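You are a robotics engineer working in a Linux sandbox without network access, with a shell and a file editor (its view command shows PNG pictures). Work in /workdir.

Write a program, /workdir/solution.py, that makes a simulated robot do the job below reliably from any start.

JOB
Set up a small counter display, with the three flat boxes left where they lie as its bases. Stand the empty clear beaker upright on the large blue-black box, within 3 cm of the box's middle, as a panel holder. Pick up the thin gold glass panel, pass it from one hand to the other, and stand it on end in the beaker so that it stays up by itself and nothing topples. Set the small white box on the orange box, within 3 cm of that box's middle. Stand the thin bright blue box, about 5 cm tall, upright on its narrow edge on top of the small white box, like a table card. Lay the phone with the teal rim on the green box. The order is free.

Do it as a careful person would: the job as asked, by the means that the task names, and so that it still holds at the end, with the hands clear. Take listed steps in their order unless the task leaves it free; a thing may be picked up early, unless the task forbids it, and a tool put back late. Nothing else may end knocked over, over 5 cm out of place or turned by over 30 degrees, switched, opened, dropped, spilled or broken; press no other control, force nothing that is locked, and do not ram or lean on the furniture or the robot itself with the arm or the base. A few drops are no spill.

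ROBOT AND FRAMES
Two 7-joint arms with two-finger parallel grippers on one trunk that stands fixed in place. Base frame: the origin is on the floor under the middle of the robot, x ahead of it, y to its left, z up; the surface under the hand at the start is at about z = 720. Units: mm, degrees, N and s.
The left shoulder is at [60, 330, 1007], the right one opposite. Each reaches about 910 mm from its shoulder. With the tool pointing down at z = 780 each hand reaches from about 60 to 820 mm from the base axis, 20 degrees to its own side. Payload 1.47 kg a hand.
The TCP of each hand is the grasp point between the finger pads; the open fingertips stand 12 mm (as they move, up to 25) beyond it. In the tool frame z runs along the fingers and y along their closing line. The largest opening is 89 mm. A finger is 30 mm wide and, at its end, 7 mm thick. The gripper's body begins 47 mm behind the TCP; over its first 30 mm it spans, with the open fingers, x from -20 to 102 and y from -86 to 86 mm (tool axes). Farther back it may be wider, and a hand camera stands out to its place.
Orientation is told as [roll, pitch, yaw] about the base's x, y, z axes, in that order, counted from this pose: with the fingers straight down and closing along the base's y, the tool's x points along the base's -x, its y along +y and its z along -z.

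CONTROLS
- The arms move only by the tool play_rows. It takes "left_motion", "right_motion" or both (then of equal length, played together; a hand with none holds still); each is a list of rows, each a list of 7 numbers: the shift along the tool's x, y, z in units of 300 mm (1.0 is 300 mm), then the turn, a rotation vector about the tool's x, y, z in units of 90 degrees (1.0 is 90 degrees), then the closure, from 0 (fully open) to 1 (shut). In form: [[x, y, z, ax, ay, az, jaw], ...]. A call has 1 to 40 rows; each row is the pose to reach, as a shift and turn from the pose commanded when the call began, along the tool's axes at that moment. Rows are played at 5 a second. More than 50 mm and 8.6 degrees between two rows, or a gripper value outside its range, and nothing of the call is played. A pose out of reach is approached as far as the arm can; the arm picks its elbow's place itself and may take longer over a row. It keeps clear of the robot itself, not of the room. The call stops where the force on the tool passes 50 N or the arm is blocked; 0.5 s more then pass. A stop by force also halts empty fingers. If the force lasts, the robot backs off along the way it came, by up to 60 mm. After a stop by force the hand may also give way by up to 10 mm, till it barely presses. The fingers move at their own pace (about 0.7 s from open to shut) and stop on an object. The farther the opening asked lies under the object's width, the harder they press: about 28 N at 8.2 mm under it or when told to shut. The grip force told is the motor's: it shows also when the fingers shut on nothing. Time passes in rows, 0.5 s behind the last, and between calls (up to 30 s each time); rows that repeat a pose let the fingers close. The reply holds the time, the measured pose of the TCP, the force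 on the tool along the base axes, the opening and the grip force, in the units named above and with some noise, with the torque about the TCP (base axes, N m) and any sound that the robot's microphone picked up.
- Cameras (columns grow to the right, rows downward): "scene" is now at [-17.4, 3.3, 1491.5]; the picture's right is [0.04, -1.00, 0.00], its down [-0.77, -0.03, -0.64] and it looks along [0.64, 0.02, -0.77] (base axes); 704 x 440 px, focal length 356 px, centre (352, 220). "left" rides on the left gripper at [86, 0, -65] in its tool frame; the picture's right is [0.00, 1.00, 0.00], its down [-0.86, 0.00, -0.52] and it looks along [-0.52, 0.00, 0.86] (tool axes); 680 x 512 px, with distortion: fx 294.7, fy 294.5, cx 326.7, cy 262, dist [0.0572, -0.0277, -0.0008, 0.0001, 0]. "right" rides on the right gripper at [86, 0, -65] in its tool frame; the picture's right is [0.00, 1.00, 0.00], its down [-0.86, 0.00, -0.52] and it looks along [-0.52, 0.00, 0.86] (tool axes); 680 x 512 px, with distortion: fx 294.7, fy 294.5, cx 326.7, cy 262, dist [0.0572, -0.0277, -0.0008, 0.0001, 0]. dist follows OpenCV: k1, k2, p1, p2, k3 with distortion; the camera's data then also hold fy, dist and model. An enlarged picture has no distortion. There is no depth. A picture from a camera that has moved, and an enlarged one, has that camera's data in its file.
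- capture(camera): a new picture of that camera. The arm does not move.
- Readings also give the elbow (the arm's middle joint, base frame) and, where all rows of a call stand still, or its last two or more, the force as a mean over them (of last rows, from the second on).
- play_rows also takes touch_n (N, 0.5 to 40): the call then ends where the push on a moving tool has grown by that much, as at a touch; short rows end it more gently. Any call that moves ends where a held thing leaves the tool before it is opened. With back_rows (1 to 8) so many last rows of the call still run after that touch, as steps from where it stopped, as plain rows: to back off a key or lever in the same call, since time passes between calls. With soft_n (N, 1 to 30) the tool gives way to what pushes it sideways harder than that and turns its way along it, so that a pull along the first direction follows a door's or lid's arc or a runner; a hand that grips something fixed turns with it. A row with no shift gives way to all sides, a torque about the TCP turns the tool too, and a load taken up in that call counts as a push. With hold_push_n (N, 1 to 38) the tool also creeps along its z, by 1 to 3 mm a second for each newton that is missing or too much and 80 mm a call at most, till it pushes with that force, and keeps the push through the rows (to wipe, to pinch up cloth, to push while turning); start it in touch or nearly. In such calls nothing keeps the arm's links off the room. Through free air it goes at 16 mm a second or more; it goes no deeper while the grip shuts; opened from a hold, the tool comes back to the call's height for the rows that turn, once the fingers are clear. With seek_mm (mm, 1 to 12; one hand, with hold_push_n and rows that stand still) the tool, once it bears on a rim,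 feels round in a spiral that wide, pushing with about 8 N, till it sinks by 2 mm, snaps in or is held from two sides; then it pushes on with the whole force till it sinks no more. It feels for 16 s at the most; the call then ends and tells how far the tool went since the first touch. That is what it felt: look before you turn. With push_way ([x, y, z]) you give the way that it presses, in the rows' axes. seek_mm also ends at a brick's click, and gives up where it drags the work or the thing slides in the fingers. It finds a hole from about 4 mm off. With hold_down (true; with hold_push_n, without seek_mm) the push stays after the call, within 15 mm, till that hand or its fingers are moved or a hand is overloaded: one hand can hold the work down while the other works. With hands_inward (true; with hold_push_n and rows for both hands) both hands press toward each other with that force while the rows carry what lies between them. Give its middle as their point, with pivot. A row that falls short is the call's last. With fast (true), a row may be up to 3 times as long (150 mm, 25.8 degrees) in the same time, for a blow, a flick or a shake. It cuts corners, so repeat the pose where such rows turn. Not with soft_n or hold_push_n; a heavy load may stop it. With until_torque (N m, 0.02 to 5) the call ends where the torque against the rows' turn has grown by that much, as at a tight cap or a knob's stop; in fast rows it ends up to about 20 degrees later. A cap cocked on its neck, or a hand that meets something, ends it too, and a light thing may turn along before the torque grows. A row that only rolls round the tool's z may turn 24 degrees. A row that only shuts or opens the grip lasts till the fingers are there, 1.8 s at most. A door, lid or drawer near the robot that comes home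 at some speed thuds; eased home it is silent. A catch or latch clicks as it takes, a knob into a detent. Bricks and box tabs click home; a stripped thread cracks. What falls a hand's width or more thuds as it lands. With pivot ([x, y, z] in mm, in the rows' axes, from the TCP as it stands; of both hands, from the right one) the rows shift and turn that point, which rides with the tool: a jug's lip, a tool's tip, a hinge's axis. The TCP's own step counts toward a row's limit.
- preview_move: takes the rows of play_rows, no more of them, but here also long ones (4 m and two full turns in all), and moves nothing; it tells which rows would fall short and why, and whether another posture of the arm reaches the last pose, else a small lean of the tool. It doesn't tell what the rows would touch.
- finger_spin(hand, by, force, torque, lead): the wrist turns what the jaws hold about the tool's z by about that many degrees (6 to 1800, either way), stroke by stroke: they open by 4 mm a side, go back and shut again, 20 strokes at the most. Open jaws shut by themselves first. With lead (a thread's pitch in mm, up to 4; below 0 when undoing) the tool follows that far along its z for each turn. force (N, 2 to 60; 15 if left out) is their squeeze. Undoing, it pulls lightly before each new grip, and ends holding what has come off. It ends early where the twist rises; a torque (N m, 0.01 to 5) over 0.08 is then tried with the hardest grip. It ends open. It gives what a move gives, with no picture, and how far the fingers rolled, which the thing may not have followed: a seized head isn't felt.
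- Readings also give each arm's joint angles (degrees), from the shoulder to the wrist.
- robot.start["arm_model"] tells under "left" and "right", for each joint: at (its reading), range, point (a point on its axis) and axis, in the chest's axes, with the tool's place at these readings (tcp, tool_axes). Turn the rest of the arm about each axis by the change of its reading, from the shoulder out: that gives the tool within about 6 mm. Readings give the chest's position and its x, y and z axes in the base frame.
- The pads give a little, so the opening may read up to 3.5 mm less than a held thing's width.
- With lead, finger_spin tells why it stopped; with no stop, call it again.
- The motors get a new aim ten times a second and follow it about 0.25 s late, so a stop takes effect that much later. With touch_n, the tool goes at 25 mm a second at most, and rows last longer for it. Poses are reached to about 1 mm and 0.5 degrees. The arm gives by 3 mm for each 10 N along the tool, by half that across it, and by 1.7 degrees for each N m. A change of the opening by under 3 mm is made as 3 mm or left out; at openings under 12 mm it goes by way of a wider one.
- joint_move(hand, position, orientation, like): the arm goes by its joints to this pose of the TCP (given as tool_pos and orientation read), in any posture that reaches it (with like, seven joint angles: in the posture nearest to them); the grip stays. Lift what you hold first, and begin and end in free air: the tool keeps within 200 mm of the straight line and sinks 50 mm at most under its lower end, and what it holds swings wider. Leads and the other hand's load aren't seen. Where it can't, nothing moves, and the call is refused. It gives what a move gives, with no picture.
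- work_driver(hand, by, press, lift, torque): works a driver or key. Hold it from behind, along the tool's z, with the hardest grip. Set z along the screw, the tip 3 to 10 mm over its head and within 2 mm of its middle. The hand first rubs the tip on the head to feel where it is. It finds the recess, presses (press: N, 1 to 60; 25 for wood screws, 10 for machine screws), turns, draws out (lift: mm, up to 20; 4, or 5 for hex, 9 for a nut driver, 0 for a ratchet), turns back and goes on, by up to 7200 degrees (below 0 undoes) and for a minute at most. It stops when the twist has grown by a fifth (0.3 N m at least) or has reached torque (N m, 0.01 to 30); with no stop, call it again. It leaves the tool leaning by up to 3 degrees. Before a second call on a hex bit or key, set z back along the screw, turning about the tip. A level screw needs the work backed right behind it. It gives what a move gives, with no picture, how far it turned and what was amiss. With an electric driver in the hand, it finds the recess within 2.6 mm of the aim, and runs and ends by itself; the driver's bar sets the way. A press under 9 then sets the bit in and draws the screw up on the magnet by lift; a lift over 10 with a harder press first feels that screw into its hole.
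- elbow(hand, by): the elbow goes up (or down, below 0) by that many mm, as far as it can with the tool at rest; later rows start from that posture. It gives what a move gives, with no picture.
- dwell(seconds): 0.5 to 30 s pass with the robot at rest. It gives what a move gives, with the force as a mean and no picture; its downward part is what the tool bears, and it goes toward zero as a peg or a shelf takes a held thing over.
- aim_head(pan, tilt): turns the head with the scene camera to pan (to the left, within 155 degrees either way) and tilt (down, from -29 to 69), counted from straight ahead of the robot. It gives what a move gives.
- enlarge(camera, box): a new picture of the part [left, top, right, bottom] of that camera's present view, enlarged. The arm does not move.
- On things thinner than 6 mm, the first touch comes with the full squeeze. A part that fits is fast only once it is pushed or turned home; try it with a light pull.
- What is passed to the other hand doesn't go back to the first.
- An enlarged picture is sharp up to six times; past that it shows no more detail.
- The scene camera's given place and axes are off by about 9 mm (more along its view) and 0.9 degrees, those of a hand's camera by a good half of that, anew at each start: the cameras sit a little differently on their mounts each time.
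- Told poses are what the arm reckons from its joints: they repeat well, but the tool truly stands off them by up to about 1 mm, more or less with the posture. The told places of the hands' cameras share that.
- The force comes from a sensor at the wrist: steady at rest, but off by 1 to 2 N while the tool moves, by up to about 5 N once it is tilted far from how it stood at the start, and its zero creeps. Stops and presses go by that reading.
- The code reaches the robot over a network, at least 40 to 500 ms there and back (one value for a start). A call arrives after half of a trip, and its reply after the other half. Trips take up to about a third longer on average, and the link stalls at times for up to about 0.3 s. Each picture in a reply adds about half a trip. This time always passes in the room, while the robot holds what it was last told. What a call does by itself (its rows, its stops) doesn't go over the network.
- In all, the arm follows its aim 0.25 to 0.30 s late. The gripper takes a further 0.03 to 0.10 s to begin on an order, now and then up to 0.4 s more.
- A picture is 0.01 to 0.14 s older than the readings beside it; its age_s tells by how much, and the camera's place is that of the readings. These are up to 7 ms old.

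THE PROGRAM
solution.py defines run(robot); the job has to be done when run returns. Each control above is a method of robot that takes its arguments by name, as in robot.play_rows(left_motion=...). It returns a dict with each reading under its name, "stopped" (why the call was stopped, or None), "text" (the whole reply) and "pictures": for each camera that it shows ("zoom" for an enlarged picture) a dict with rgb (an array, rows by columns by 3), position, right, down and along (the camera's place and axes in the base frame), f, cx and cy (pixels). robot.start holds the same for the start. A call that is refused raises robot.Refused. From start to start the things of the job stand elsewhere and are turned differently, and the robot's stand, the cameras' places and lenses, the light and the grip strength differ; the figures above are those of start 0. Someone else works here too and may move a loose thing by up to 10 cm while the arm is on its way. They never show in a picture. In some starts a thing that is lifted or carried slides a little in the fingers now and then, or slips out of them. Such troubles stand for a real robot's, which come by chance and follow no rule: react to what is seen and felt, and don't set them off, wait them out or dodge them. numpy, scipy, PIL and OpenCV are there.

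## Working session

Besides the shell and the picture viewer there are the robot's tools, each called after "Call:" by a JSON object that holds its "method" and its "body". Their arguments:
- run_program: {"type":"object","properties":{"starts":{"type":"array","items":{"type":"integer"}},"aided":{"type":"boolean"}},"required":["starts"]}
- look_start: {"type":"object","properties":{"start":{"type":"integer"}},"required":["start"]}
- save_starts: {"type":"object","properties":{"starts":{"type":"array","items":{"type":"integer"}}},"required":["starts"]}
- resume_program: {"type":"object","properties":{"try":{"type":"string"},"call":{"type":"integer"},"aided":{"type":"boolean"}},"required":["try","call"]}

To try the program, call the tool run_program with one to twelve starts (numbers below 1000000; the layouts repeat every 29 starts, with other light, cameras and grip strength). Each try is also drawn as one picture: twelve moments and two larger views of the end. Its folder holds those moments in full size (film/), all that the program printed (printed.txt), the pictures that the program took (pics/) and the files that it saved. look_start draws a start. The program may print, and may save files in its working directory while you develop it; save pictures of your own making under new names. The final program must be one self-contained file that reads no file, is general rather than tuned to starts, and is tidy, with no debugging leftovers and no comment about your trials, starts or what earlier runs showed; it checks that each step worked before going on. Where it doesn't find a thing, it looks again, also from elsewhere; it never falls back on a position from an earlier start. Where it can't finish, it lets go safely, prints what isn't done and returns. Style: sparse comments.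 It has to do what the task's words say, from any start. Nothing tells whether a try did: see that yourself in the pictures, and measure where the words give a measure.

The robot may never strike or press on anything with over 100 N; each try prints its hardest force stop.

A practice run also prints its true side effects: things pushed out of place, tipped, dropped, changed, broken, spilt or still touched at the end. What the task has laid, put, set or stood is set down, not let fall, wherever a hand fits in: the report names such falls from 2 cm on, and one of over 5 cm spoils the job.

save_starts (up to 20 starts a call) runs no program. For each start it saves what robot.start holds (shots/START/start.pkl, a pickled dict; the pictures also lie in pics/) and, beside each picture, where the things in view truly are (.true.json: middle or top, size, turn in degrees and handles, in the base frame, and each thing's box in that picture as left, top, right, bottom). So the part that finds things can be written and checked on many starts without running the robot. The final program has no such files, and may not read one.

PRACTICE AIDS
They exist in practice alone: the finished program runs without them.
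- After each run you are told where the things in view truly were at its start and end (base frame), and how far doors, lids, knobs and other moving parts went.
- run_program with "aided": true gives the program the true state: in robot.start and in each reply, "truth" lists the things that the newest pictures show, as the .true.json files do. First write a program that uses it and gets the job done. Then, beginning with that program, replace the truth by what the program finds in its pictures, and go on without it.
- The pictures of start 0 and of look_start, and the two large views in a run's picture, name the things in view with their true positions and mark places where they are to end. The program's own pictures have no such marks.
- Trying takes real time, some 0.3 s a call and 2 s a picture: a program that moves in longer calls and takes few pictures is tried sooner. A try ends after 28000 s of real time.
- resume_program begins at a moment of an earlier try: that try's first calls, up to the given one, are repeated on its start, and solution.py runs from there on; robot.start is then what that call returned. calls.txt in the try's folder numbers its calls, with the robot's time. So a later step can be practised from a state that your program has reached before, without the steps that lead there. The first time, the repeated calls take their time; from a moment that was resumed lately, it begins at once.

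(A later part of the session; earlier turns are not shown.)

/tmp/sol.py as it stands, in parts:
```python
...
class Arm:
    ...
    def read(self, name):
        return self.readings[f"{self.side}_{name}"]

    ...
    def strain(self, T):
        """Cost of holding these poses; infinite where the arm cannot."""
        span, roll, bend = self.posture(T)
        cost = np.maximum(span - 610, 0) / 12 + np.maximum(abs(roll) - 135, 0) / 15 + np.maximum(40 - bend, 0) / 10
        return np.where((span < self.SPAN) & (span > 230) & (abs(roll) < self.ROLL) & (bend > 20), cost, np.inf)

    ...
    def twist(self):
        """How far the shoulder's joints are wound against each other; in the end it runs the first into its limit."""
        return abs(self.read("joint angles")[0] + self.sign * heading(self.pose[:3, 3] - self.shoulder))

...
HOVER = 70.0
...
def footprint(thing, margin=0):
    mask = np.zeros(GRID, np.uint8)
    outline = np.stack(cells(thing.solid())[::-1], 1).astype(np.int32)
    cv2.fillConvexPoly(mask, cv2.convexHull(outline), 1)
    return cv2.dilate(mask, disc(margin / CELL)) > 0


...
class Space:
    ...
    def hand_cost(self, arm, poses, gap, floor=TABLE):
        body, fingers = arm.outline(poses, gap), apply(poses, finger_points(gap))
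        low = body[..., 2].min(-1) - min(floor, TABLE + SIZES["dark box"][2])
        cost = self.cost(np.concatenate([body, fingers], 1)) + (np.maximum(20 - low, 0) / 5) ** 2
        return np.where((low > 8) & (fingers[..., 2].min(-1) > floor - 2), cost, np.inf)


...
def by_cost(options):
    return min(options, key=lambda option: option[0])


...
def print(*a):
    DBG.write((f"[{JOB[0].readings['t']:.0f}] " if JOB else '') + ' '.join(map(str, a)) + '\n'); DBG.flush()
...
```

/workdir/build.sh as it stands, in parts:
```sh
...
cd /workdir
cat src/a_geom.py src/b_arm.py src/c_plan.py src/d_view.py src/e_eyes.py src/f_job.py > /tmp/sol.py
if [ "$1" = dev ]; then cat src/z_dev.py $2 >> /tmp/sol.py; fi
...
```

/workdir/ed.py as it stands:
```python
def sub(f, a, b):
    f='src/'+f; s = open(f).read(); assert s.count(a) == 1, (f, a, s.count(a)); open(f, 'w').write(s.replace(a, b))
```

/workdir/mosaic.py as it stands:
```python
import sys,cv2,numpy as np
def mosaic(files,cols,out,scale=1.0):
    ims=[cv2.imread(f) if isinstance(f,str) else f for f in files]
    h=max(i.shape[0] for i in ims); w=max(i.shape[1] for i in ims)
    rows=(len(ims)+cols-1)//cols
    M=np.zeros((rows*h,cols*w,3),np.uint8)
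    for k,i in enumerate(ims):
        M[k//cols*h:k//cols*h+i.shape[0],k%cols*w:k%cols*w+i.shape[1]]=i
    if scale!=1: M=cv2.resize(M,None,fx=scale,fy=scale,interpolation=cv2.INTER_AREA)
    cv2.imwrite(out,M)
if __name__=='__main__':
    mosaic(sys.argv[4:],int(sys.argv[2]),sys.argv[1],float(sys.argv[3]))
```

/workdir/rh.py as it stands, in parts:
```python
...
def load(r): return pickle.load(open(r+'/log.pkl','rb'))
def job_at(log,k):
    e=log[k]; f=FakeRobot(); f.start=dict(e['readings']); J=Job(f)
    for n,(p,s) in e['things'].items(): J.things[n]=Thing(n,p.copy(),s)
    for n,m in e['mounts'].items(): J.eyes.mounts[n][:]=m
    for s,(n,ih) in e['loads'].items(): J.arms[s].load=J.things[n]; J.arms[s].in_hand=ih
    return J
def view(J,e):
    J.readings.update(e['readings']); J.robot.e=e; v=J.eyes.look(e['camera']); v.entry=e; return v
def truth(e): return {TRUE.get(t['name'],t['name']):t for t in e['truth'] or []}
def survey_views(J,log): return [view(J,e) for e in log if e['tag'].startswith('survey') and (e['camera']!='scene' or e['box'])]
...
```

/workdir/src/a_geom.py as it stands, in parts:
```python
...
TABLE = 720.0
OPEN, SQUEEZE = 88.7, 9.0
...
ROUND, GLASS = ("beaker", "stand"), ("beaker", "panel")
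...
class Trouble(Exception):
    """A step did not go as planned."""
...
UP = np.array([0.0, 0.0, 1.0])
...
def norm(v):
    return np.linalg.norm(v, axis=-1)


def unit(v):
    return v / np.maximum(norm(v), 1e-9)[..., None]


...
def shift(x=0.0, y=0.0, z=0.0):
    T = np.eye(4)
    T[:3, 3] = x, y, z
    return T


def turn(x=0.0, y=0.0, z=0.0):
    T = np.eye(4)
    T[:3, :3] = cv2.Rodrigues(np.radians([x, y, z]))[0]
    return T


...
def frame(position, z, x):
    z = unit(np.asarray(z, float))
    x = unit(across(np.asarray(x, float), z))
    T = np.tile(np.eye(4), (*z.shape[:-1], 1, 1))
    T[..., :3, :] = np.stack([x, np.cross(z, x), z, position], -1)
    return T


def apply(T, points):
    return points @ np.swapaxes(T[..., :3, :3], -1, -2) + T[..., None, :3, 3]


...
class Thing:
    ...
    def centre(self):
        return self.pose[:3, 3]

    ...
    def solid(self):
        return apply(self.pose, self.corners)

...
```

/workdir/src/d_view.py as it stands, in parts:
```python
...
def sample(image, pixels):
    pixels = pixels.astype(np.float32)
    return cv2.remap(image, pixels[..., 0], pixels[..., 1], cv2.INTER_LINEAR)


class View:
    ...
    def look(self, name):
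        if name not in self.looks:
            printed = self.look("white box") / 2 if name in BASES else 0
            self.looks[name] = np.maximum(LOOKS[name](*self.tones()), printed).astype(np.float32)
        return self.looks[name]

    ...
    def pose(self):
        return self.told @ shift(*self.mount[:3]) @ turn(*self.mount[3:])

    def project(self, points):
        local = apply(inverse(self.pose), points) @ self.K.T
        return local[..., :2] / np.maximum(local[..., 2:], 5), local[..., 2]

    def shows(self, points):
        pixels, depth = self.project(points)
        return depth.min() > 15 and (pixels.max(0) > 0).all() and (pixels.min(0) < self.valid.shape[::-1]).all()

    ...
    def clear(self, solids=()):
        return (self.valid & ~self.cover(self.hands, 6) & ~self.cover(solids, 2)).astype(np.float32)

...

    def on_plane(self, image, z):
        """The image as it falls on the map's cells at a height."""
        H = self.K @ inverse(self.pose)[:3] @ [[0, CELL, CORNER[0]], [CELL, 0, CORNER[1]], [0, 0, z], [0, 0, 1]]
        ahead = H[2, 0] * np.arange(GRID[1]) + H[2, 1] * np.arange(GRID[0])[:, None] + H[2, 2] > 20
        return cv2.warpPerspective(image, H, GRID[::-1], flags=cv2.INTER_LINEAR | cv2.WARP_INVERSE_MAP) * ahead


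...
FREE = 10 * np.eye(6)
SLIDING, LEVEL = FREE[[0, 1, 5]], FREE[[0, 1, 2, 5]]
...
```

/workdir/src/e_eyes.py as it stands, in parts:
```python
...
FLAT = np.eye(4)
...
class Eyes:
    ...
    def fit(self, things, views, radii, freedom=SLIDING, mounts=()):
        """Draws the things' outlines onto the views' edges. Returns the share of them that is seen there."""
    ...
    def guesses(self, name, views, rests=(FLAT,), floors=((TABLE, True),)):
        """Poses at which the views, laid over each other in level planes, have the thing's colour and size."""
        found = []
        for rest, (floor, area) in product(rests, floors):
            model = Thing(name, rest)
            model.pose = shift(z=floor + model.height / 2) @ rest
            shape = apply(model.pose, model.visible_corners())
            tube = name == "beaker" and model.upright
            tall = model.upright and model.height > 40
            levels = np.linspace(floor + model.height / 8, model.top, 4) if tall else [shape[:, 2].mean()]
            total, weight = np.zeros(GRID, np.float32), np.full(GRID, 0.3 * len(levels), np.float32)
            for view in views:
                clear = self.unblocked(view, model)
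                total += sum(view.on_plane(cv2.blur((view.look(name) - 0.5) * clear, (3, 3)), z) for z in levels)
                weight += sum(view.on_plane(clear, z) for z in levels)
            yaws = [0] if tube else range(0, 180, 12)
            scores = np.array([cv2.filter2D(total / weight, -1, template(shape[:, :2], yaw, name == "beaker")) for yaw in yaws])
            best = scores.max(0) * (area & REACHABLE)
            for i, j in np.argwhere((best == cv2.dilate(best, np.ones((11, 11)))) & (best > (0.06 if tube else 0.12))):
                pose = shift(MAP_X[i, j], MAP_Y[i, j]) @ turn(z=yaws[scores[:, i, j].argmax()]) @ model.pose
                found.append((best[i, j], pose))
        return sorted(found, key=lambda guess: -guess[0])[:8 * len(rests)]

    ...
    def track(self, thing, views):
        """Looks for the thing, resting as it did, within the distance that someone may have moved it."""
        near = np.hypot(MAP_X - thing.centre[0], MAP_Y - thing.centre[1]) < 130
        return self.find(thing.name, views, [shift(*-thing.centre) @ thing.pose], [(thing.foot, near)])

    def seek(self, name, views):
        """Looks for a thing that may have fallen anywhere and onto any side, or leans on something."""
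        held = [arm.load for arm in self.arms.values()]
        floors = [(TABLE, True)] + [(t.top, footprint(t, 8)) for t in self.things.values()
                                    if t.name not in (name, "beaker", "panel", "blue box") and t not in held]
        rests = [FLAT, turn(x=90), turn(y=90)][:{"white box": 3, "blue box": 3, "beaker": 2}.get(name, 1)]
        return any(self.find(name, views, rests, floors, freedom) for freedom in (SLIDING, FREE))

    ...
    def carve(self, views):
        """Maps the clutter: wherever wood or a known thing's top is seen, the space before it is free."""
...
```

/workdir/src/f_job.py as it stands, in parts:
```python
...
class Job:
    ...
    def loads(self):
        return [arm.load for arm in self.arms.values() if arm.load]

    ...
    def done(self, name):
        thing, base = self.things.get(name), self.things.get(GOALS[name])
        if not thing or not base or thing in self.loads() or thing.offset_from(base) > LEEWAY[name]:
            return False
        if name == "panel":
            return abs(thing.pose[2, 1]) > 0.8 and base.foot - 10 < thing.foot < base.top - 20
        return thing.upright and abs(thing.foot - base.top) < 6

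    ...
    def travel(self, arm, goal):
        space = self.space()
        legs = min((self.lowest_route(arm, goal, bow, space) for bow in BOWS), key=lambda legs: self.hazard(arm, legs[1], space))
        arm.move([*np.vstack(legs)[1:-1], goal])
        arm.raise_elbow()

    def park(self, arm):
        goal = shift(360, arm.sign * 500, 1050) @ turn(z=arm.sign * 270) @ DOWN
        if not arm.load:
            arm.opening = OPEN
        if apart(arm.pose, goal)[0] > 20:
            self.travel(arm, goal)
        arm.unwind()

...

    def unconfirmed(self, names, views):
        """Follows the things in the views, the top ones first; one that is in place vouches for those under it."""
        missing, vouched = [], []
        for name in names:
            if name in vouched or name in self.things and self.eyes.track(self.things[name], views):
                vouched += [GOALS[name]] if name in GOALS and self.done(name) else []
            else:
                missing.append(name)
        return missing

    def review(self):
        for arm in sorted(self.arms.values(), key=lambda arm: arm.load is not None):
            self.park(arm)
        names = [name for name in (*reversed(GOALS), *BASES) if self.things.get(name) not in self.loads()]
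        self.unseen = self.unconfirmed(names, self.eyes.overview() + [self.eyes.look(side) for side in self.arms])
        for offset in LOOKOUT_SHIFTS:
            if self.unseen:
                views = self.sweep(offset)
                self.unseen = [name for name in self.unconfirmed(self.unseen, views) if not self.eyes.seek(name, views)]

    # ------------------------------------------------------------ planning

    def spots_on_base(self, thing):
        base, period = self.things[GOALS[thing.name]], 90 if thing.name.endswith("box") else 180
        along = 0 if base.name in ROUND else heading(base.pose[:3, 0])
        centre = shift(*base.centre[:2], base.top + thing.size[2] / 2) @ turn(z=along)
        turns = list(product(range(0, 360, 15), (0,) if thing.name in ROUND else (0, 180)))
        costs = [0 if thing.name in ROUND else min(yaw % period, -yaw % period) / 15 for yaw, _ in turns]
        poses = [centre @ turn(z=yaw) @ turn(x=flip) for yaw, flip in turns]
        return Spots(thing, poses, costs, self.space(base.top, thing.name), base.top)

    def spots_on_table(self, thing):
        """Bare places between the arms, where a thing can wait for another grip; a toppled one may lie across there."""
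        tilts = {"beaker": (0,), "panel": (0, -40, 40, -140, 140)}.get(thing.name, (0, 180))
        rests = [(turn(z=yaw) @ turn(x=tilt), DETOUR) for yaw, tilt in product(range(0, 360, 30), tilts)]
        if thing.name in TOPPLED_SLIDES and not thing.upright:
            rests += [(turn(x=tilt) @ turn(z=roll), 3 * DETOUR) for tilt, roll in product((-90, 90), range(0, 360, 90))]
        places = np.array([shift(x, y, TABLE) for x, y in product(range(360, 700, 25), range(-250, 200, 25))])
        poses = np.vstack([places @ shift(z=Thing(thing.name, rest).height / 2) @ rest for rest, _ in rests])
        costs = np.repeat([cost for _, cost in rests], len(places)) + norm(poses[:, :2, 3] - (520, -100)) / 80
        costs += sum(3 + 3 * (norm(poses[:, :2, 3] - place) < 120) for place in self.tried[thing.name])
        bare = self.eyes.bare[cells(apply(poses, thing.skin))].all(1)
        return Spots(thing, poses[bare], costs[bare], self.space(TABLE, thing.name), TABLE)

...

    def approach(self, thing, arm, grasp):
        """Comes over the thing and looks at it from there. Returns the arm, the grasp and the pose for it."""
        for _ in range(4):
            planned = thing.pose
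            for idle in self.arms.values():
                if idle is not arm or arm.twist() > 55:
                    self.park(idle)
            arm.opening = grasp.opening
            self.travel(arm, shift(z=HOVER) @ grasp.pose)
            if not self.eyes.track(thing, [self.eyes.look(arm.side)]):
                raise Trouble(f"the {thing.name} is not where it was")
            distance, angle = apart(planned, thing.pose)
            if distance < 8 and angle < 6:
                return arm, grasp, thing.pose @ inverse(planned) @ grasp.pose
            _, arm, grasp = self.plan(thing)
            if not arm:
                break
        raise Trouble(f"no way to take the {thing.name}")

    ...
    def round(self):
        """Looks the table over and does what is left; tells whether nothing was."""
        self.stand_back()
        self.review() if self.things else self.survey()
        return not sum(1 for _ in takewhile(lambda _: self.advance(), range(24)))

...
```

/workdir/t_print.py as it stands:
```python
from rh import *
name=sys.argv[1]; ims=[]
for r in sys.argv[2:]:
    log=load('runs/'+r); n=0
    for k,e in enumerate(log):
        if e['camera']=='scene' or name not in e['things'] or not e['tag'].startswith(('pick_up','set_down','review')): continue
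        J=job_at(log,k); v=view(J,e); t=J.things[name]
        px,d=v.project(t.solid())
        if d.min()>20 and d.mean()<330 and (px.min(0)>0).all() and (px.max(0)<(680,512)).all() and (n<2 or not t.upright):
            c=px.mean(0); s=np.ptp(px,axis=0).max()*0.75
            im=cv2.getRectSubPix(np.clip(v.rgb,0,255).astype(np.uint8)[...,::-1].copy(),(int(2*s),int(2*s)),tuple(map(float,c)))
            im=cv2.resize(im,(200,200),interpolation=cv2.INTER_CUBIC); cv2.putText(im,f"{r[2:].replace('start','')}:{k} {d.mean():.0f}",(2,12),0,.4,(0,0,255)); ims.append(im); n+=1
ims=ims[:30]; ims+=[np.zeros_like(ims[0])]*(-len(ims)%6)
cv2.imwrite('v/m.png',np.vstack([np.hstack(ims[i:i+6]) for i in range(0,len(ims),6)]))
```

View /workdir/v/m.png

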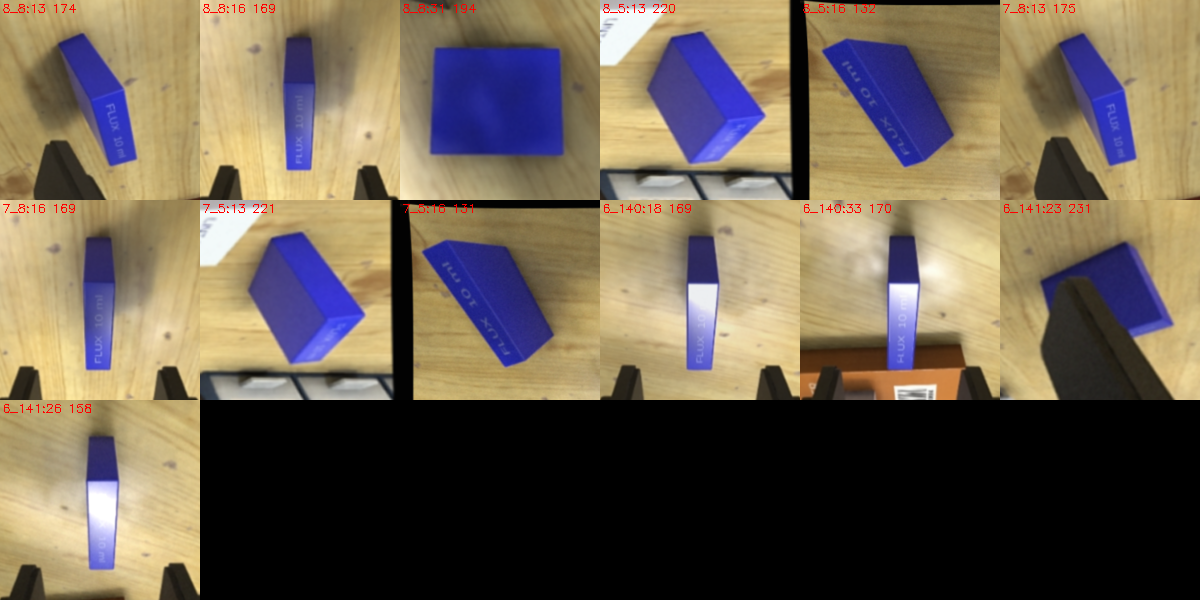

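```bash
cd /workdir; export OMP_NUM_THREADS=1 OPENBLAS_NUM_THREADS=1; cat > t_print2.py <<'EOF'
from rh import *
import collections
res=collections.defaultdict(list)
def energy(v,t,R):
    size=abs(R[:3,:3].T)@t.size; P=t.pose@R
    x,y=np.meshgrid(np.arange(-4,4,.5),np.arange(6-size[1]/2,size[1]/2-6,.5))
    pts=apply(P,np.dstack([x,y,0*x+size[2]/2]))
    ray=v.pose[:3,3]-pts.mean((0,1)); c=unit(ray)@P[:3,2]
    px=v.project(pts)[0]
    if c<0.45 or norm(ray)>260 or sample(v.clear(),px).min()<.9: return None
    face=sample(v.rgb,px); face=face[...,:2].mean(2)/face.max(2).mean()
    return float(np.std(cv2.blur(face,(5,3))-cv2.blur(face,(5,15)))),round(float(c),2),round(float(norm(ray)))
for r in sorted(glob.glob('runs/01[5-8]_*')):
    try: log=load(r)
    except Exception: continue
    for k,e in enumerate(log):
        if e['camera']=='scene' or not e['tag'].startswith(('pick_up','set_down')): continue
        J=job_at(log,k); v=view(J,e)
        for name in ('blue box','white box'):
            t=J.things[name]
            if t in J.loads() or not t.upright or not v.shows(t.solid()) or norm(t.centre-v.pose[:3,3])>270: continue
            if name=='white box' and J.done('blue box'): continue
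            if J.eyes.fit([t],[v],(8,5,3))<.75: continue
            for tag,R in (('top',np.eye(4)),('side',turn(y=90)),('side',turn(y=-90)),('end',turn(x=90)),('end',turn(x=-90))):
                s=energy(v,t,R)
                if s: res[name+' '+tag].append(s+(r[5:],k))
for n,l in sorted(res.items()):
    l.sort(); a=np.array([x[0] for x in l])
    print(n,len(l),(1000*np.percentile(a,[0,5,10,25,50,75,90,95,100])).round(1),[(round(1000*x[0],1),)+x[1:] for x in (l[:5] if 'top' in n else l[-5:])])
EOF
timeout 550 python3 t_print2.py | cut -c1-400; python3 t_print.py "white box" 018_start9 018_start5 017_start9 016_start140
```

```text
blue box end 41 [1.2 1.8 2.1 2.9 3.7 5.  6.6 7.5 7.7] [(6.6, 0.61, 217, '018_start5', 18), (7.2, 0.46, 149, '016_start143', 24), (7.5, 0.75, 235, '018_start19', 32), (7.7, 0.61, 218, '017_start5', 18), (7.7, 0.54, 140, '018_start19', 35)]
blue box side 14 [1.8 2.1 2.4 3.2 5.1 6.  7.  7.2 7.4] [(5.9, 0.72, 205, '018_start0', 13), (6.1, 0.72, 204, '017_start0', 13), (6.7, 0.49, 160, '018_start5', 16), (7.1, 0.55, 151, '015_start5', 29), (7.4, 0.49, 160, '017_start5', 16)]
blue box top 114 [10.5 11.8 13.9 18.6 28.4 35.2 41.  43.6 48.1] [(10.5, 0.76, 153, '015_start24', 21), (11.5, 0.74, 143, '015_start21', 20), (11.6, 0.84, 156, '015_start5', 34), (11.7, 0.82, 151, '018_start5', 19), (11.7, 0.84, 155, '017_start5', 25)]
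white box end 61 [ 7.9 10.2 10.8 13.1 48.4 59.  74.  76.6 94.5] [(75.6, 0.51, 158, '017_start13', 49), (76.6, 0.56, 151, '018_start19', 36), (77.5, 0.49, 161, '016_start119', 21), (79.2, 0.51, 157, '018_start13', 57), (94.5, 0.79, 133, '018_start8', 32)]
white box side 52 [1.4 2.  2.2 2.9 4.2 4.8 5.8 6.7 9. ] [(5.9, 0.56, 140, '016_start141', 25), (6.5, 0.66, 248, '017_start3', 43), (7.0, 0.48, 158, '015_start5', 31), (7.3, 0.53, 254, '015_start20', 14), (9.0, 0.49, 158, '015_start5', 29)]
white box top 156 [  0.9  12.1  22.9  42.8  50.9  67.8 100.3 111.3 127.7] [(0.9, 0.79, 166, '015_start7', 14), (1.7, 0.85, 163, '018_start5', 16), (2.0, 0.85, 162, '017_start5', 16), (5.7, 0.8, 162, '017_start0', 13), (6.2, 0.8, 162, '018_start0', 13)]
```

View /workdir/v/m.png

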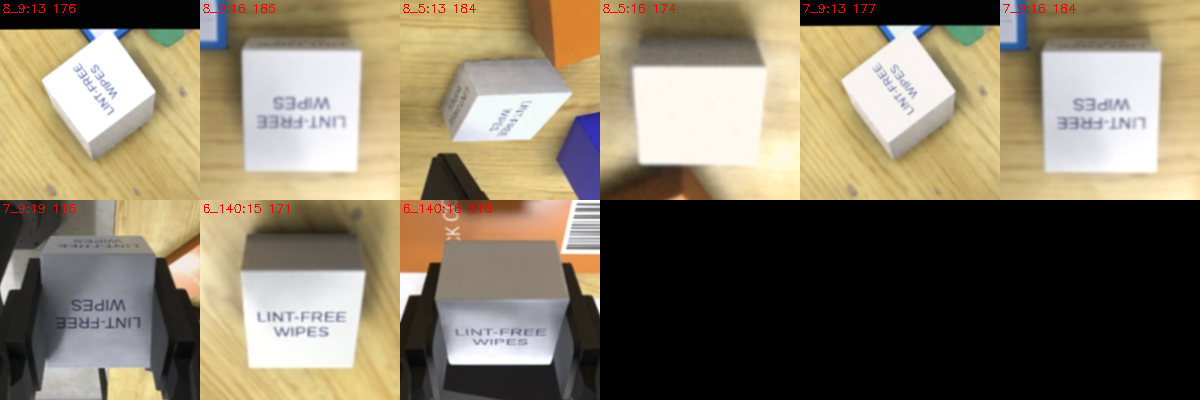

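```bash
cd /workdir; export OMP_NUM_THREADS=1 OPENBLAS_NUM_THREADS=1; cp -r src src_018; python3 - <<'EOF'
from ed import sub
sub('d_view.py','''    def on_plane(self, image, z):''','''    def shows_print(self, thing, end):
        """Whether the face at this end of the thing's z bears a line of print."""
        x, y = np.meshgrid(np.arange(-4, 4, 0.5), np.arange(6 - thing.size[1] / 2, thing.size[1] / 2 - 6, 0.5))
        face = sample(self.rgb, self.project(apply(thing.pose, np.dstack([x, y, 0 * x + end * thing.size[2] / 2])))[0])
        ink = face[..., :2].mean(2) / face.max(2).mean()
        return np.std(cv2.blur(ink, (5, 3)) - cv2.blur(ink, (5, 15))) > 0.012

    def on_plane(self, image, z):''')
sub('e_eyes.py','range(0, 180, 12)','range(-84, 96, 12)')
sub('f_job.py','''        turns = list(product(range(0, 360, 15), (0,) if thing.name in ROUND else (0, 180)))
        costs = [0 if thing.name in ROUND else min(yaw % period, -yaw % period) / 15 for yaw, _ in turns]
        poses = [centre @ turn(z=yaw) @ turn(x=flip) for yaw, flip in turns]
''','''        yaws = np.arange(0, 360, 15)
        costs = np.minimum(yaws % period, -yaws % period) / 15 * (thing.name not in ROUND)
        poses = [centre @ turn(z=yaw) for yaw in yaws]
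''')
sub('f_job.py','''        tilts = {"beaker": (0,), "panel": (0, -40, 40, -140, 140)}.get(thing.name, (0, 180))
''','''        tilts = (0, -40, 40, -140, 140) if thing.name == "panel" else (0,)
''')
sub('f_job.py','''    def approach(self, thing, arm, grasp):''','''    def top_is_known(self, thing):
        """Looks at one end of a toppled box, whose top is the end with print. Turns its pose round if that was wrong."""
        space, options = self.space(without=thing.name), []
        for arm, end, distance in product(self.arms.values(), (1, -1), (70, 110)):
            way = end * thing.pose[:3, 2]
            pose = frame(thing.centre + distance * (way + UP), -UP, way)
            sight = thing.centre + way * thing.size[2] / 2 + np.arange(10, 60, 10)[:, None] * (way + UP)
            cost = arm.strain(pose) + space.hand_cost(arm, pose[None], OPEN)[0] + space.cost(sight) + distance / 40
            options.append((cost, arm, end, pose))
        cost, arm, end, pose = by_cost(options)
        if np.isinf(cost):
            return True
        view = self.look_from(arm, pose, thing)
        right = view.shows_print(thing, end) == (end > 0)
        thing.pose = thing.pose @ turn(x=0 if right else 180)
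        return right

    def look_from(self, arm, pose, thing):
        for idle in self.arms.values():
            if idle is not arm or arm.twist() > 55:
                self.park(idle)
        self.travel(arm, pose)
        view = self.eyes.look(arm.side)
        if not self.eyes.track(thing, [view]):
            raise Trouble(f"the {thing.name} is not where it was")
        return view

    def approach(self, thing, arm, grasp):''')
sub('f_job.py','''            for idle in self.arms.values():
                if idle is not arm or arm.twist() > 55:
                    self.park(idle)
            arm.opening = grasp.opening
            self.travel(arm, shift(z=HOVER) @ grasp.pose)
            if not self.eyes.track(thing, [self.eyes.look(arm.side)]):
                raise Trouble(f"the {thing.name} is not where it was")
            distance''','''            self.look_from(arm, shift(z=HOVER) @ grasp.pose, grasp.opening, thing)
            distance''')
sub('f_job.py','''    def look_from(self, arm, pose, thing):''','''    def look_from(self, arm, pose, opening, thing):''')
sub('f_job.py','''                self.park(idle)
        self.travel(arm, pose)''','''                self.park(idle)
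        arm.opening = opening
        self.travel(arm, pose)''')
sub('f_job.py','self.look_from(arm, pose, thing)','self.look_from(arm, pose, OPEN, thing)')
EOF
grep -n -A12 "Setback: injected" runs/018_start13/dbg.txt | cut -c1-170 | head -40; grep -n -E "seek|plan" runs/018_start13/dbg.txt | cut -c1-170 | head; for r in 11 5 9; do echo == $r; grep -E "truth (phone|blue|white)|seek|plan .*inf|injected" runs/018_start$r/dbg.txt | cut -c1-150 | head -12; done
```

```text
113:[204] Setback: injected drop
114-[205]  < set_opening left 89 gap 88.6 grip 0.1 F [0.1, 0.4, -0.2] 
115-[207]  > review (call 106 pic 31) 
116-[212]   < travel left [356.5, 499.4, 1051.2] [0.0, -0.1, -89.6] gap 88.6 grip 0.0 F [0.0, 0.0, -0.4] span 394 J [-37, -27, 6, 129, 3, 78, 58]  
117-[212]       truth phone ([440.0, -138.0, 739.0], 20.0, 12) [720.0, 758.0]
118-[212]   < track True panel [779.5, -1.0, 816.2] yaw 0 tilt 0 ERR [-0.5, -1.0, 0.2] share [0.51, 0.52, 0.5, 0.96] 
119-[212]   < track True blue box [611.8, 376.5, 745.0] yaw 73 tilt 0 ERR [-1.2, 0.5, 0.0] share [0.97, 0.97, 0.97, 0.97] 
120-[212]   < track True white box [698.0, 290.5, 733.0] yaw 89 tilt 0 ERR [-2.0, 0.5, 0.0] share [0.78, 0.48, 0.81, 1.0] 
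121-[212]   < track True beaker [594.6, 176.2, 812.5] yaw 90 tilt 0 ERR [-0.4, 0.2, -0.5] share [0.29, 0.36, 0.27, 0.89] 
122-[212]   < track True orange box [446.6, 325.9, 732.5] yaw 172 tilt 0 ERR [-2.4, -0.1, 0.5] share [0.87, 0.88, 0.87, 0.88] 
123-[212]   < track True green box [471.3, -226.5, 731.0] yaw 20 tilt 0 ERR [-1.7, -1.5, 0.0] share [0.82, 0.8, 0.53, 0.8] 
124-[212]   > sweep (call 111 pic 35) 
125-[218]    < travel left [519.7, 329.8, 998.8] [0.0, 0.2, -90.1] gap 88.6 grip 0.1 F [-0.1, 0.2, -0.4] span 452 J [-27, -3, 26, 115, 1, 68, 89]  
33:[57]  < plan beaker cost 0.0 left 
38:[71]   < plan beaker cost 0.5 left 
42:[78]   < plan beaker cost 0.2 left 
63:[110]  < plan phone cost 3.9 left 
98:[181]   < seek True phone [735.0, 208.3, 724.0] yaw 90 tilt 0 ERR [-1.0, 0.3, 0.0] 
100:[181]  < plan phone cost 3.2 left 
141:[267]   < seek False phone cpu 2.4
156:[317]   < seek False phone cpu 2.4
158:[317]  < plan white box cost 0.3 left 
175:[343]  < plan blue box cost 0.2 left 
== 11
[145] Setback: injected drop
[153]       truth phone ([487.0, -231.0, 737.0], -133.0, 22) [720.0, 754.0]
[208]   < seek True phone [488.2, -231.2, 735.2] yaw 48 tilt 24 ERR [1.2, -0.2, -1.8] cpu 2.6
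[208]  < plan phone cost inf None 
[225]       truth white box ([499.0, 351.0, 797.0], -180.0, 1) [784.0, 811.0]
[234]       truth white box ([500.0, 350.0, 758.0], -180.0, 0) [745.0, 771.0]
[234]  < plan phone cost inf None 
[247]       truth blue box ([499.0, 349.0, 835.0], -90.0, 0) [810.0, 860.0]
[256]       truth blue box ([500.0, 350.0, 796.0], -90.0, 0) [771.0, 821.0]
[256]  < plan phone cost inf None 
[332]  < plan phone cost inf None 
[341]  < plan phone cost inf None 
== 5
[142]       truth phone ([485.0, -318.0, 779.0], -61.0, 3) [772.0, 787.0]
[152]       truth phone ([486.0, -318.0, 746.0], -61.0, 0) [742.0, 750.0]
[173]       truth white box ([522.0, 326.0, 797.0], -53.0, 1) [784.0, 811.0]
[184]       truth white box ([522.0, 327.0, 758.0], -53.0, 0) [745.0, 771.0]
[205] Setback: injected drop
[216]       truth blue box ([534.0, -102.0, 743.0], -121.0, 43) [720.0, 767.0]
[277]   < seek True blue box [504.2, -288.2, 727.5] yaw 119 tilt 90 ERR [-29.8, -186.2, -15.5] cpu 4.5
[277]  < plan blue box cost inf None 
[361]  < plan blue box cost inf None 
[369]  < plan blue box cost inf None 
== 9
[147]       truth phone ([520.0, -375.0, 785.0], -139.0, 0) [780.0, 789.0]
[157]       truth phone ([519.0, -374.0, 746.0], -140.0, 0) [742.0, 750.0]
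[189]       truth white box ([740.0, 258.0, 733.0], 86.0, 0) [720.0, 746.0]
[216] Setback: injected drop
[228]       truth white box ([525.0, -88.0, 733.0], 101.0, 0) [720.0, 746.0]
[292]   < seek True white box [524.6, -89.4, 733.0] yaw 101 tilt 0 ERR [-0.4, -1.4, -0.0] cpu 3.6
[292]  < plan white box cost inf None 
[378]  < plan white box cost inf None 
[385]  < plan white box cost inf None 
```

```bash
cd /workdir; export OMP_NUM_THREADS=1 OPENBLAS_NUM_THREADS=1; python3 - <<'EOF'
from ed import sub
s=open('src/f_job.py').read()
a=s.index('    def top_is_known'); b=s.index('    def approach')
s=s[:a]+s[b:]
open('src/f_job.py','w').write(s)
sub('f_job.py','''            self.look_from(arm, shift(z=HOVER) @ grasp.pose, grasp.opening, thing)
''','''            if not self.eyes.track(thing, [self.look_from(arm, shift(z=HOVER) @ grasp.pose, grasp.opening)]):
                raise Trouble(f"the {thing.name} is not where it was")
''')
sub('f_job.py','''    def unconfirmed(self, names, views):''','''    def look_from(self, arm, pose, opening=OPEN):
        for idle in self.arms.values():
            if idle is not arm or arm.twist() > 55:
                self.park(idle)
        arm.opening = opening
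        self.travel(arm, pose)
        return self.eyes.look(arm.side)

    def find_top(self, thing):
        """Looks at one end of a toppled box; its top is the end that bears print."""
        space, options = self.space(without=thing.name), []
        for arm, end, distance in product(self.arms.values(), (1, -1), (70, 110)):
            way = end * thing.pose[:3, 2]
            pose = frame(thing.centre + distance * (way + UP), -UP, way)
            sight = thing.centre + way * thing.size[2] / 2 + np.arange(10, 60, 10)[:, None] * (way + UP)
            cost = arm.strain(pose) + space.hand_cost(arm, pose[None], OPEN)[0] + space.cost(sight) + distance / 40
            options.append((np.inf if arm.load else cost, arm, end, pose))
        cost, arm, end, pose = by_cost(options)
        if np.isfinite(cost):
            view = self.look_from(arm, pose)
            if self.eyes.track(thing, [view]) and view.shows_print(thing, end) != (end > 0):
                thing.pose = thing.pose @ turn(x=180)

    def unconfirmed(self, names, views):''')
sub('f_job.py','''if not self.eyes.seek(name, views)]
''','''if not self.eyes.seek(name, views)]
        for thing in self.things.values():
            if thing.name.endswith("box") and not thing.upright and thing not in self.loads():
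                self.find_top(thing)
''')
EOF
cat > rr.py <<'EOF'
"""Replay of the review after a drop."""
from rh import *
def after_drop(run,which=-1):
    log=load('runs/'+run)
    k0=max(k for k,e in enumerate(log) if e['tag'].startswith('survey'))+1
    J=job_at(log,k0); J.eyes.carve(survey_views(J,log)); cl,bare=J.eyes.clutter,J.eyes.bare
    groups=[]
    for k,e in enumerate(log):
        if e['tag'].startswith('review/sweep'):
            if not groups or groups[-1][-1]!=k-1 or len(groups[-1])==10: groups.append([])
            groups[-1].append(k)
    g=groups[which]; J=job_at(log,g[-1]); J.eyes.clutter,J.eyes.bare=cl,bare
    views=[view(J,log[k]) for k in g]; T={}
    for e in log[:g[-1]+1]: T.update(truth(e))
    return J,views,T,groups
def crops(J,views,c,things=(),span=130,n=5):
    ims=[]
    for v in views:
        px,d=v.project(np.array([c],float)); s=span*v.K[0,0]/d[0]
        im=np.clip(v.rgb,0,255).astype(np.uint8)[...,::-1].copy()
        M=np.array([[120/s,0,120-px[0,0]*120/s],[0,120/s,120-px[0,1]*120/s]]); im=cv2.warpAffine(im,M,(240,240))
        for t in things:
            p=v.project(t.solid())[0]@M[:,:2].T+M[:,2]; cv2.polylines(im,[cv2.convexHull(p.round().astype(np.int32))],True,(0,0,255),1)
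        ims.append(im)
    ims+=[np.zeros_like(ims[0])]*(-len(ims)%n)
    return np.vstack([np.hstack(ims[i:i+n]) for i in range(0,len(ims),n)])
EOF
cat > t_lean.py <<'EOF'
from rr import *
out=[]
for run,name,w in (('018_start13','phone',1),('018_start11','phone',0),('018_start5','blue box',0),('018_start9','white box',0)):
    J,views,T,g=after_drop(run,w); print(run,[len(x) for x in g],T[name])
    out.append(crops(J,views[::2],T[name]['centre']))
cv2.imwrite('v/m.png',np.vstack(out))
EOF
python3 t_lean.py | cut -c1-250
```

```text
018_start13 [10, 10, 10, 10, 10] {'name': 'teal phone', 'centre': [437.0, -129.0, 738.0], 'size': [71.0, 148.0, 8.0], 'yaw': 20.0, 'tilt': 11, 'foot_top_z': [720.0, 756.0]}
018_start11 [10] {'name': 'teal phone', 'centre': [487.0, -231.0, 737.0], 'size': [71.0, 148.0, 8.0], 'yaw': -133.0, 'tilt': 22, 'foot_top_z': [720.0, 754.0]}
018_start5 [10] {'name': 'blue flux box', 'centre': [534.0, -102.0, 743.0], 'size': [15.0, 62.0, 50.0], 'yaw': -121.0, 'tilt': 43, 'foot_top_z': [720.0, 767.0]}
018_start9 [10] {'name': 'wipes box', 'centre': [525.0, -88.0, 733.0], 'size': [42.0, 46.0, 26.0], 'yaw': 101.0, 'tilt': 0, 'foot_top_z': [720.0, 746.0]}
```

View /workdir/v/m.png

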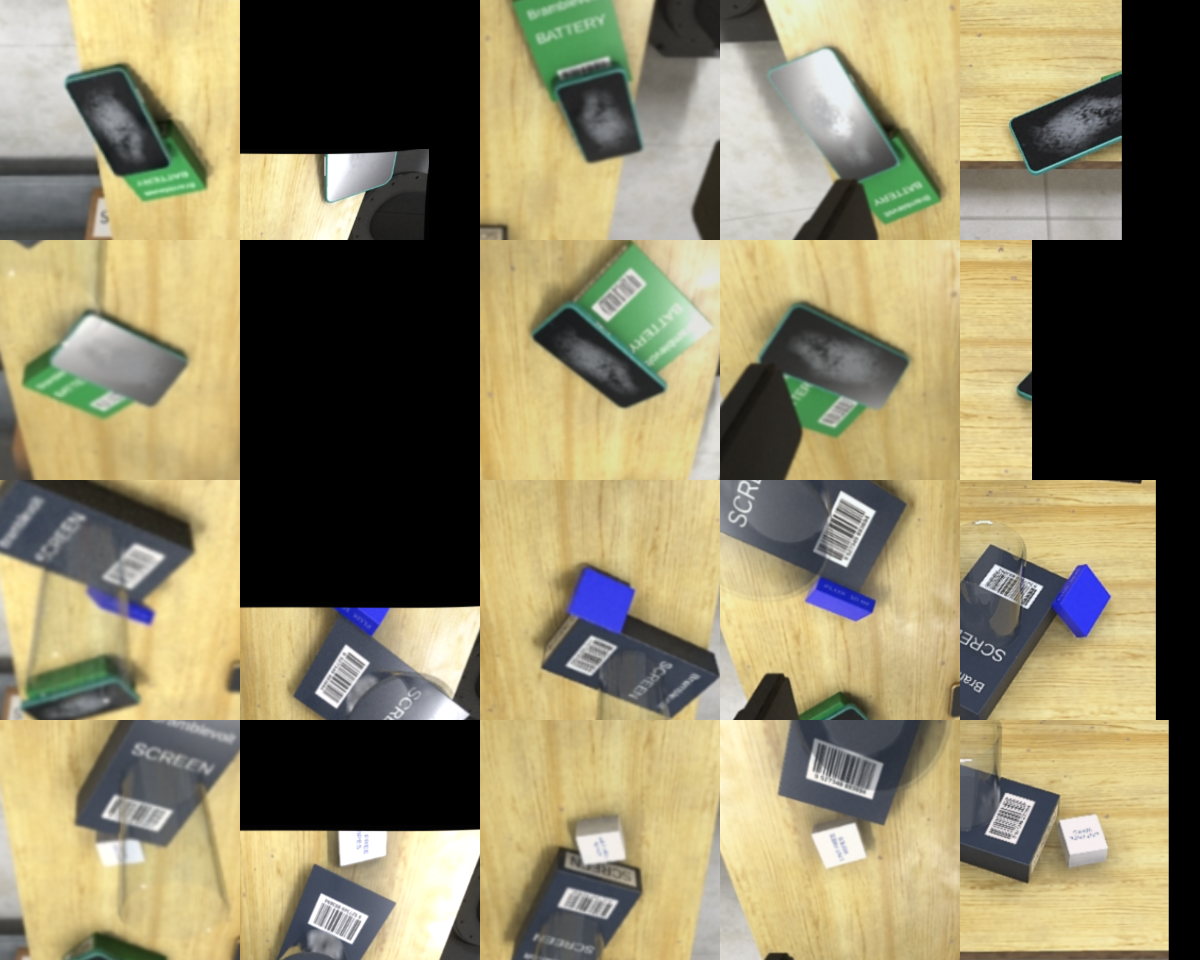

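```bash
cd /workdir; for f in $(grep -l "slipped out" runs/0*/dbg.txt); do echo "== $f"; awk '/slipped out/{print substr(p2,1,110); print substr(p1,1,110); print; n=25; next} n>0 && /truth/{print substr($0,1,110)} {n--; if ($0 ~ /!!/) {p2=p1; p1=$0}}' $f | grep -v "gap 88" | head -5; done 2>/dev/null | cut -c1-130 | head -90
```

```text
== runs/015_start19/dbg.txt
[289]     !! right [628.9, -248.4, 930.7] [-0.3, 0.2, -95.2] gap 60.9 grip 0.0 F [-0.1, 0.4, -0.1] span 528 J 
[289] Setback: the phone slipped out of the right hand
[300]       truth phone ([630.0, -235.0, 724.0], 178.0, 0) [720.0, 728.0]
== runs/015_start24/dbg.txt
[276]     !! left [686.1, 39.1, 873.3] [1.0, 34.0, -138.8] gap 62.4 grip 0.0 F [1.6, -0.9, -0.7] span 571 J [4
[276] Setback: the phone slipped out of the left hand
[285]       truth phone ([718.0, 73.0, 724.0], -24.0, 0) [720.0, 728.0]
== runs/015_start5/dbg.txt
[143]     !! right [487.2, -319.0, 804.5] [0.1, -20.0, -150.9] gap 60.8 grip 0.1 F [-0.5, 0.6, -0.1] span 435 
[143] Setback: the phone slipped out of the right hand
[152]       truth phone ([488.0, -318.0, 746.0], -61.0, 0) [742.0, 750.0]
== runs/016_start140/dbg.txt
[174]     !! left [461.4, 315.0, 842.6] [0.0, -10.1, -155.5] gap 5.3 grip 0.1 F [-0.4, 0.0, 0.4] span 377 J [1
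[174] Setback: the blue box slipped out of the left hand
[182]       truth blue box ([530.0, 318.0, 745.0], -68.0, 0) [720.0, 770.0]
== runs/016_start142/dbg.txt
[126]     !! right [642.5, 70.2, 791.2] [0.0, -10.4, 86.7] gap 62.4 grip 0.1 F [-0.1, -0.3, -0.3] span 605 J [
[126] Setback: the phone slipped out of the right hand
[135]       truth phone ([643.0, 60.0, 724.0], -3.0, 0) [720.0, 728.0]
[269]     !! left [630.4, 313.0, 821.9] [0.0, -9.2, 169.7] gap 6.3 grip 0.0 F [-0.5, -0.4, -0.3] span 539 J [-
[269] Setback: the blue box slipped out of the left hand
== runs/017_start11/dbg.txt
[88] Setback: the beaker slipped out of the left hand
[100]       truth beaker ([542.0, 0.0, 778.0], -8.0, 0) [720.0, 835.0]
== runs/017_start12/dbg.txt
[238]     !! right [442.1, -361.8, 775.8] [-0.1, -19.9, -153.2] gap 62.0 grip 0.0 F [0.5, 0.4, -0.4] span 386 
[238] Setback: the phone slipped out of the right hand
[675]     !! left [515.7, 15.8, 1056.5] [4.2, 6.8, -158.8] gap 60.1 grip 0.2 F [0.0, 0.2, 0.2] span 530 J [4, 
[675] Setback: the panel slipped out of the left hand
== runs/017_start13/dbg.txt
[207]     !! left [471.3, -178.4, 815.0] [-0.3, 10.3, 111.6] gap 61.6 grip 0.0 F [-0.4, 0.1, -0.4] span 538 J 
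[207] Setback: the phone slipped out of the left hand
[216]       truth phone ([472.0, -180.0, 746.0], 22.0, 0) [742.0, 750.0]
== runs/017_start15/dbg.txt
[235] Setback: the panel slipped out of the right hand
[242]       truth panel ([649.0, -85.0, 721.0], 79.0, 0) [720.0, 722.0]
== runs/017_start2/dbg.txt
[433]     !! left [599.3, -36.8, 1034.7] [-13.4, 14.0, -172.1] gap 62.7 grip 0.1 F [-0.5, -0.4, -0.1] span 633
[433] Setback: the panel slipped out of the left hand
[438]       truth panel ([611.0, -38.0, 721.0], 11.0, 0) [720.0, 722.0]
== runs/017_start3/dbg.txt
[137]     !! left [538.9, 72.2, 814.2] [2.5, 18.6, 108.3] gap 60.8 grip 0.1 F [-0.1, -0.1, 0.0] span 424 J [38
[137] Setback: the phone slipped out of the left hand
[147]       truth phone ([618.0, 108.0, 724.0], -167.0, 0) [720.0, 728.0]
[230]     !! right [615.8, 106.1, 790.1] [0.1, -10.1, 102.1] gap 62.0 grip 0.0 F [0.2, 0.0, -0.1] span 614 J [
[230] Setback: the phone slipped out of the right hand
== runs/017_start8/dbg.txt
[174] Setback: the blue box slipped out of the left hand
[182]       truth blue box ([580.0, 269.0, 745.0], -27.0, 0) [720.0, 770.0]
== runs/018_start13/dbg.txt
[123]     !! left [757.0, 207.5, 790.6] [-0.1, 10.4, -178.4] gap 60.8 grip 0.0 F [-0.2, -0.2, -0.5] span 589 J
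[123] Setback: the phone slipped out of the left hand
[130]       truth phone ([736.0, 208.0, 724.0], 90.0, 0) [720.0, 728.0]
== runs/018_start15/dbg.txt
[247] Setback: the panel slipped out of the right hand
[255]       truth panel ([650.0, -94.0, 721.0], 82.0, 0) [720.0, 722.0]
== runs/018_start2/dbg.txt
[278] Setback: the panel slipped out of the left hand
[287]       truth beaker ([503.0, 102.0, 813.0], 77.0, 0) [755.0, 870.0]
[287]       truth panel ([446.0, -48.0, 721.0], 139.0, 0) [720.0, 722.0]
```

```bash
cd /workdir; export OMP_NUM_THREADS=1 OPENBLAS_NUM_THREADS=1; cat > t_lean.py <<'EOF'
from rr import *
def tilt(t): return round(float(np.degrees(np.arccos(abs(t.pose[2,2])))))
for run,name,w,rests in (('018_start13','phone',0,[FLAT,turn(x=11),turn(x=-11),turn(y=25),turn(y=-25)]),('018_start13','phone',2,[FLAT,turn(x=11),turn(x=-11),turn(y=25),turn(y=-25)]),('018_start11','phone',0,[FLAT,turn(x=11),turn(x=-11),turn(y=25),turn(y=-25)]),('018_start5','blue box',0,[FLAT,turn(x=90),turn(y=90),turn(y=50),turn(y=-50)])):
    J,views,T,g=after_drop(run,w+(run=='018_start13')); print(run,T[name]['centre'],T[name]['tilt'])
    E=J.eyes
    floors=[(TABLE,True)]+[(t.top,footprint(t,8)) for t in J.things.values() if t.name not in (name,"beaker","panel","blue box")]
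    for like,pose in E.guesses(name,views,rests,floors)[:9]:
        o=f"  like {like:.2f} {pose[:3,3].round()} tilt {tilt(Thing(name,pose))}"
        for fr in (SLIDING,FREE):
            t=Thing(name,pose); s=E.fit([t],views,(14,6,3),fr); o+=f" | {s:.2f} {t.centre.round()} {tilt(t)}"
        print(o)
EOF
python3 t_lean.py | cut -c1-250
```

```text
018_start13 [437.0, -129.0, 738.0] 11
  like 0.71 [548. 656. 724.] tilt 0 | 0.30 [547. 652. 724.] 0 | 0.28 [546. 650. 726.] 1
  like 0.64 [548. 628. 739.] tilt 25 | 0.18 [543. 646. 739.] 25 | 0.28 [546. 649. 726.] 1
  like 0.64 [548. 628. 739.] tilt 25 | 0.07 [535. 624. 739.] 25 | 0.14 [540. 607. 746.] 41
  like 0.64 [544. 628. 738.] tilt 11 | 0.08 [534. 632. 738.] 11 | 0.28 [546. 649. 726.] 1
  like 0.64 [544. 628. 738.] tilt 11 | 0.18 [546. 639. 738.] 11 | 0.28 [546. 649. 726.] 1
  like 0.56 [ 740. -496.  724.] tilt 0 | 0.14 [ 738. -491.  724.] 0 | 0.20 [ 736. -490.  727.] 2
  like 0.52 [ 732. -476.  738.] tilt 11 | 0.10 [ 730. -485.  738.] 11 | 0.19 [ 736. -489.  727.] 3
  like 0.52 [ 732. -476.  738.] tilt 11 | 0.13 [ 734. -492.  738.] 11 | 0.20 [ 736. -490.  728.] 2
  like 0.51 [ 772. -476.  738.] tilt 11 | 0.16 [ 774. -485.  738.] 11 | 0.26 [ 777. -490.  727.] 12
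018_start13 [437.0, -129.0, 738.0] 11
  like 0.71 [548. 656. 724.] tilt 0 | 0.30 [547. 652. 724.] 0 | 0.28 [545. 649. 726.] 1
  like 0.64 [548. 628. 739.] tilt 25 | 0.19 [543. 646. 739.] 25 | 0.28 [545. 649. 726.] 1
  like 0.64 [548. 628. 739.] tilt 25 | 0.08 [534. 625. 739.] 25 | 0.16 [545. 607. 746.] 42
  like 0.63 [544. 628. 738.] tilt 11 | 0.10 [531. 632. 738.] 11 | 0.28 [545. 649. 726.] 1
  like 0.63 [544. 628. 738.] tilt 11 | 0.18 [546. 639. 738.] 11 | 0.28 [545. 649. 726.] 1
  like 0.56 [ 740. -496.  724.] tilt 0 | 0.14 [ 738. -491.  724.] 0 | 0.19 [ 736. -490.  727.] 3
  like 0.52 [ 732. -476.  738.] tilt 11 | 0.10 [ 730. -486.  738.] 11 | 0.19 [ 736. -489.  727.] 3
  like 0.52 [ 732. -476.  738.] tilt 11 | 0.12 [ 734. -492.  738.] 11 | 0.20 [ 736. -490.  727.] 2
  like 0.51 [ 772. -476.  738.] tilt 11 | 0.16 [ 774. -487.  738.] 11 | 0.29 [ 777. -490.  727.] 11
018_start11 [487.0, -231.0, 737.0] 22
  like 0.70 [500. 656. 724.] tilt 0 | 0.30 [499. 654. 724.] 0 | 0.30 [499. 655. 723.] 1
  like 0.62 [500. 628. 739.] tilt 25 | 0.18 [498. 649. 739.] 25 | 0.30 [499. 654. 724.] 1
  like 0.62 [500. 628. 739.] tilt 25 | 0.09 [487. 628. 739.] 25 | 0.21 [496. 613. 746.] 38
  like 0.61 [500. 628. 738.] tilt 11 | 0.14 [501. 642. 738.] 11 | 0.30 [499. 653. 724.] 1
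  like 0.61 [500. 628. 738.] tilt 11 | 0.17 [497. 625. 738.] 11 | 0.30 [499. 653. 724.] 1
  like 0.57 [ 720. -472.  738.] tilt 11 | 0.19 [ 722. -484.  738.] 11 | 0.37 [ 728. -486.  729.] 10
  like 0.57 [ 720. -472.  738.] tilt 11 | 0.19 [ 726. -487.  738.] 11 | 0.36 [ 728. -486.  729.] 10
  like 0.56 [ 488. -228.  738.] tilt 11 | 0.35 [ 486. -227.  738.] 11 | 0.81 [ 488. -231.  735.] 24
  like 0.56 [ 488. -228.  738.] tilt 11 | 0.35 [ 490. -231.  738.] 11 | 0.81 [ 488. -231.  735.] 24
018_start5 [534.0, -102.0, 743.0] 43
  like 0.63 [ 536. -104.  742.] tilt 50 | 0.55 [ 533. -104.  742.] 50 | 0.92 [ 533. -103.  744.] 42
  like 0.63 [ 536. -104.  742.] tilt 50 | 0.21 [ 535. -103.  742.] 50 | 0.54 [ 534. -103.  743.] 60
  like 0.53 [ 536. -108.  728.] tilt 90 | 0.49 [ 538. -100.  728.] 90 | 0.91 [ 533. -103.  744.] 43
  like 0.53 [536. -96. 751.] tilt 90 | 0.27 [533. -93. 751.] 90 | 0.37 [533. -99. 745.] 85
  like 0.44 [532. -92. 762.] tilt 90 | 0.23 [527. -96. 762.] 90 | 0.27 [530. -97. 755.] 88
  like 0.38 [536. -96. 745.] tilt 0 | 0.22 [537. -96. 745.] 0 | 0.72 [ 535. -102.  741.] 33
  like 0.37 [776. -52. 728.] tilt 90 | 0.00 [776. -52. 728.] 90 | 0.00 [776. -52. 728.] 90
  like 0.36 [772. -52. 742.] tilt 50 | 0.00 [772. -52. 742.] 50 | 0.00 [772. -52. 742.] 50
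  like 0.36 [772. -52. 742.] tilt 50 | 0.00 [772. -52. 742.] 50 | 0.00 [772. -52. 742.] 50
```

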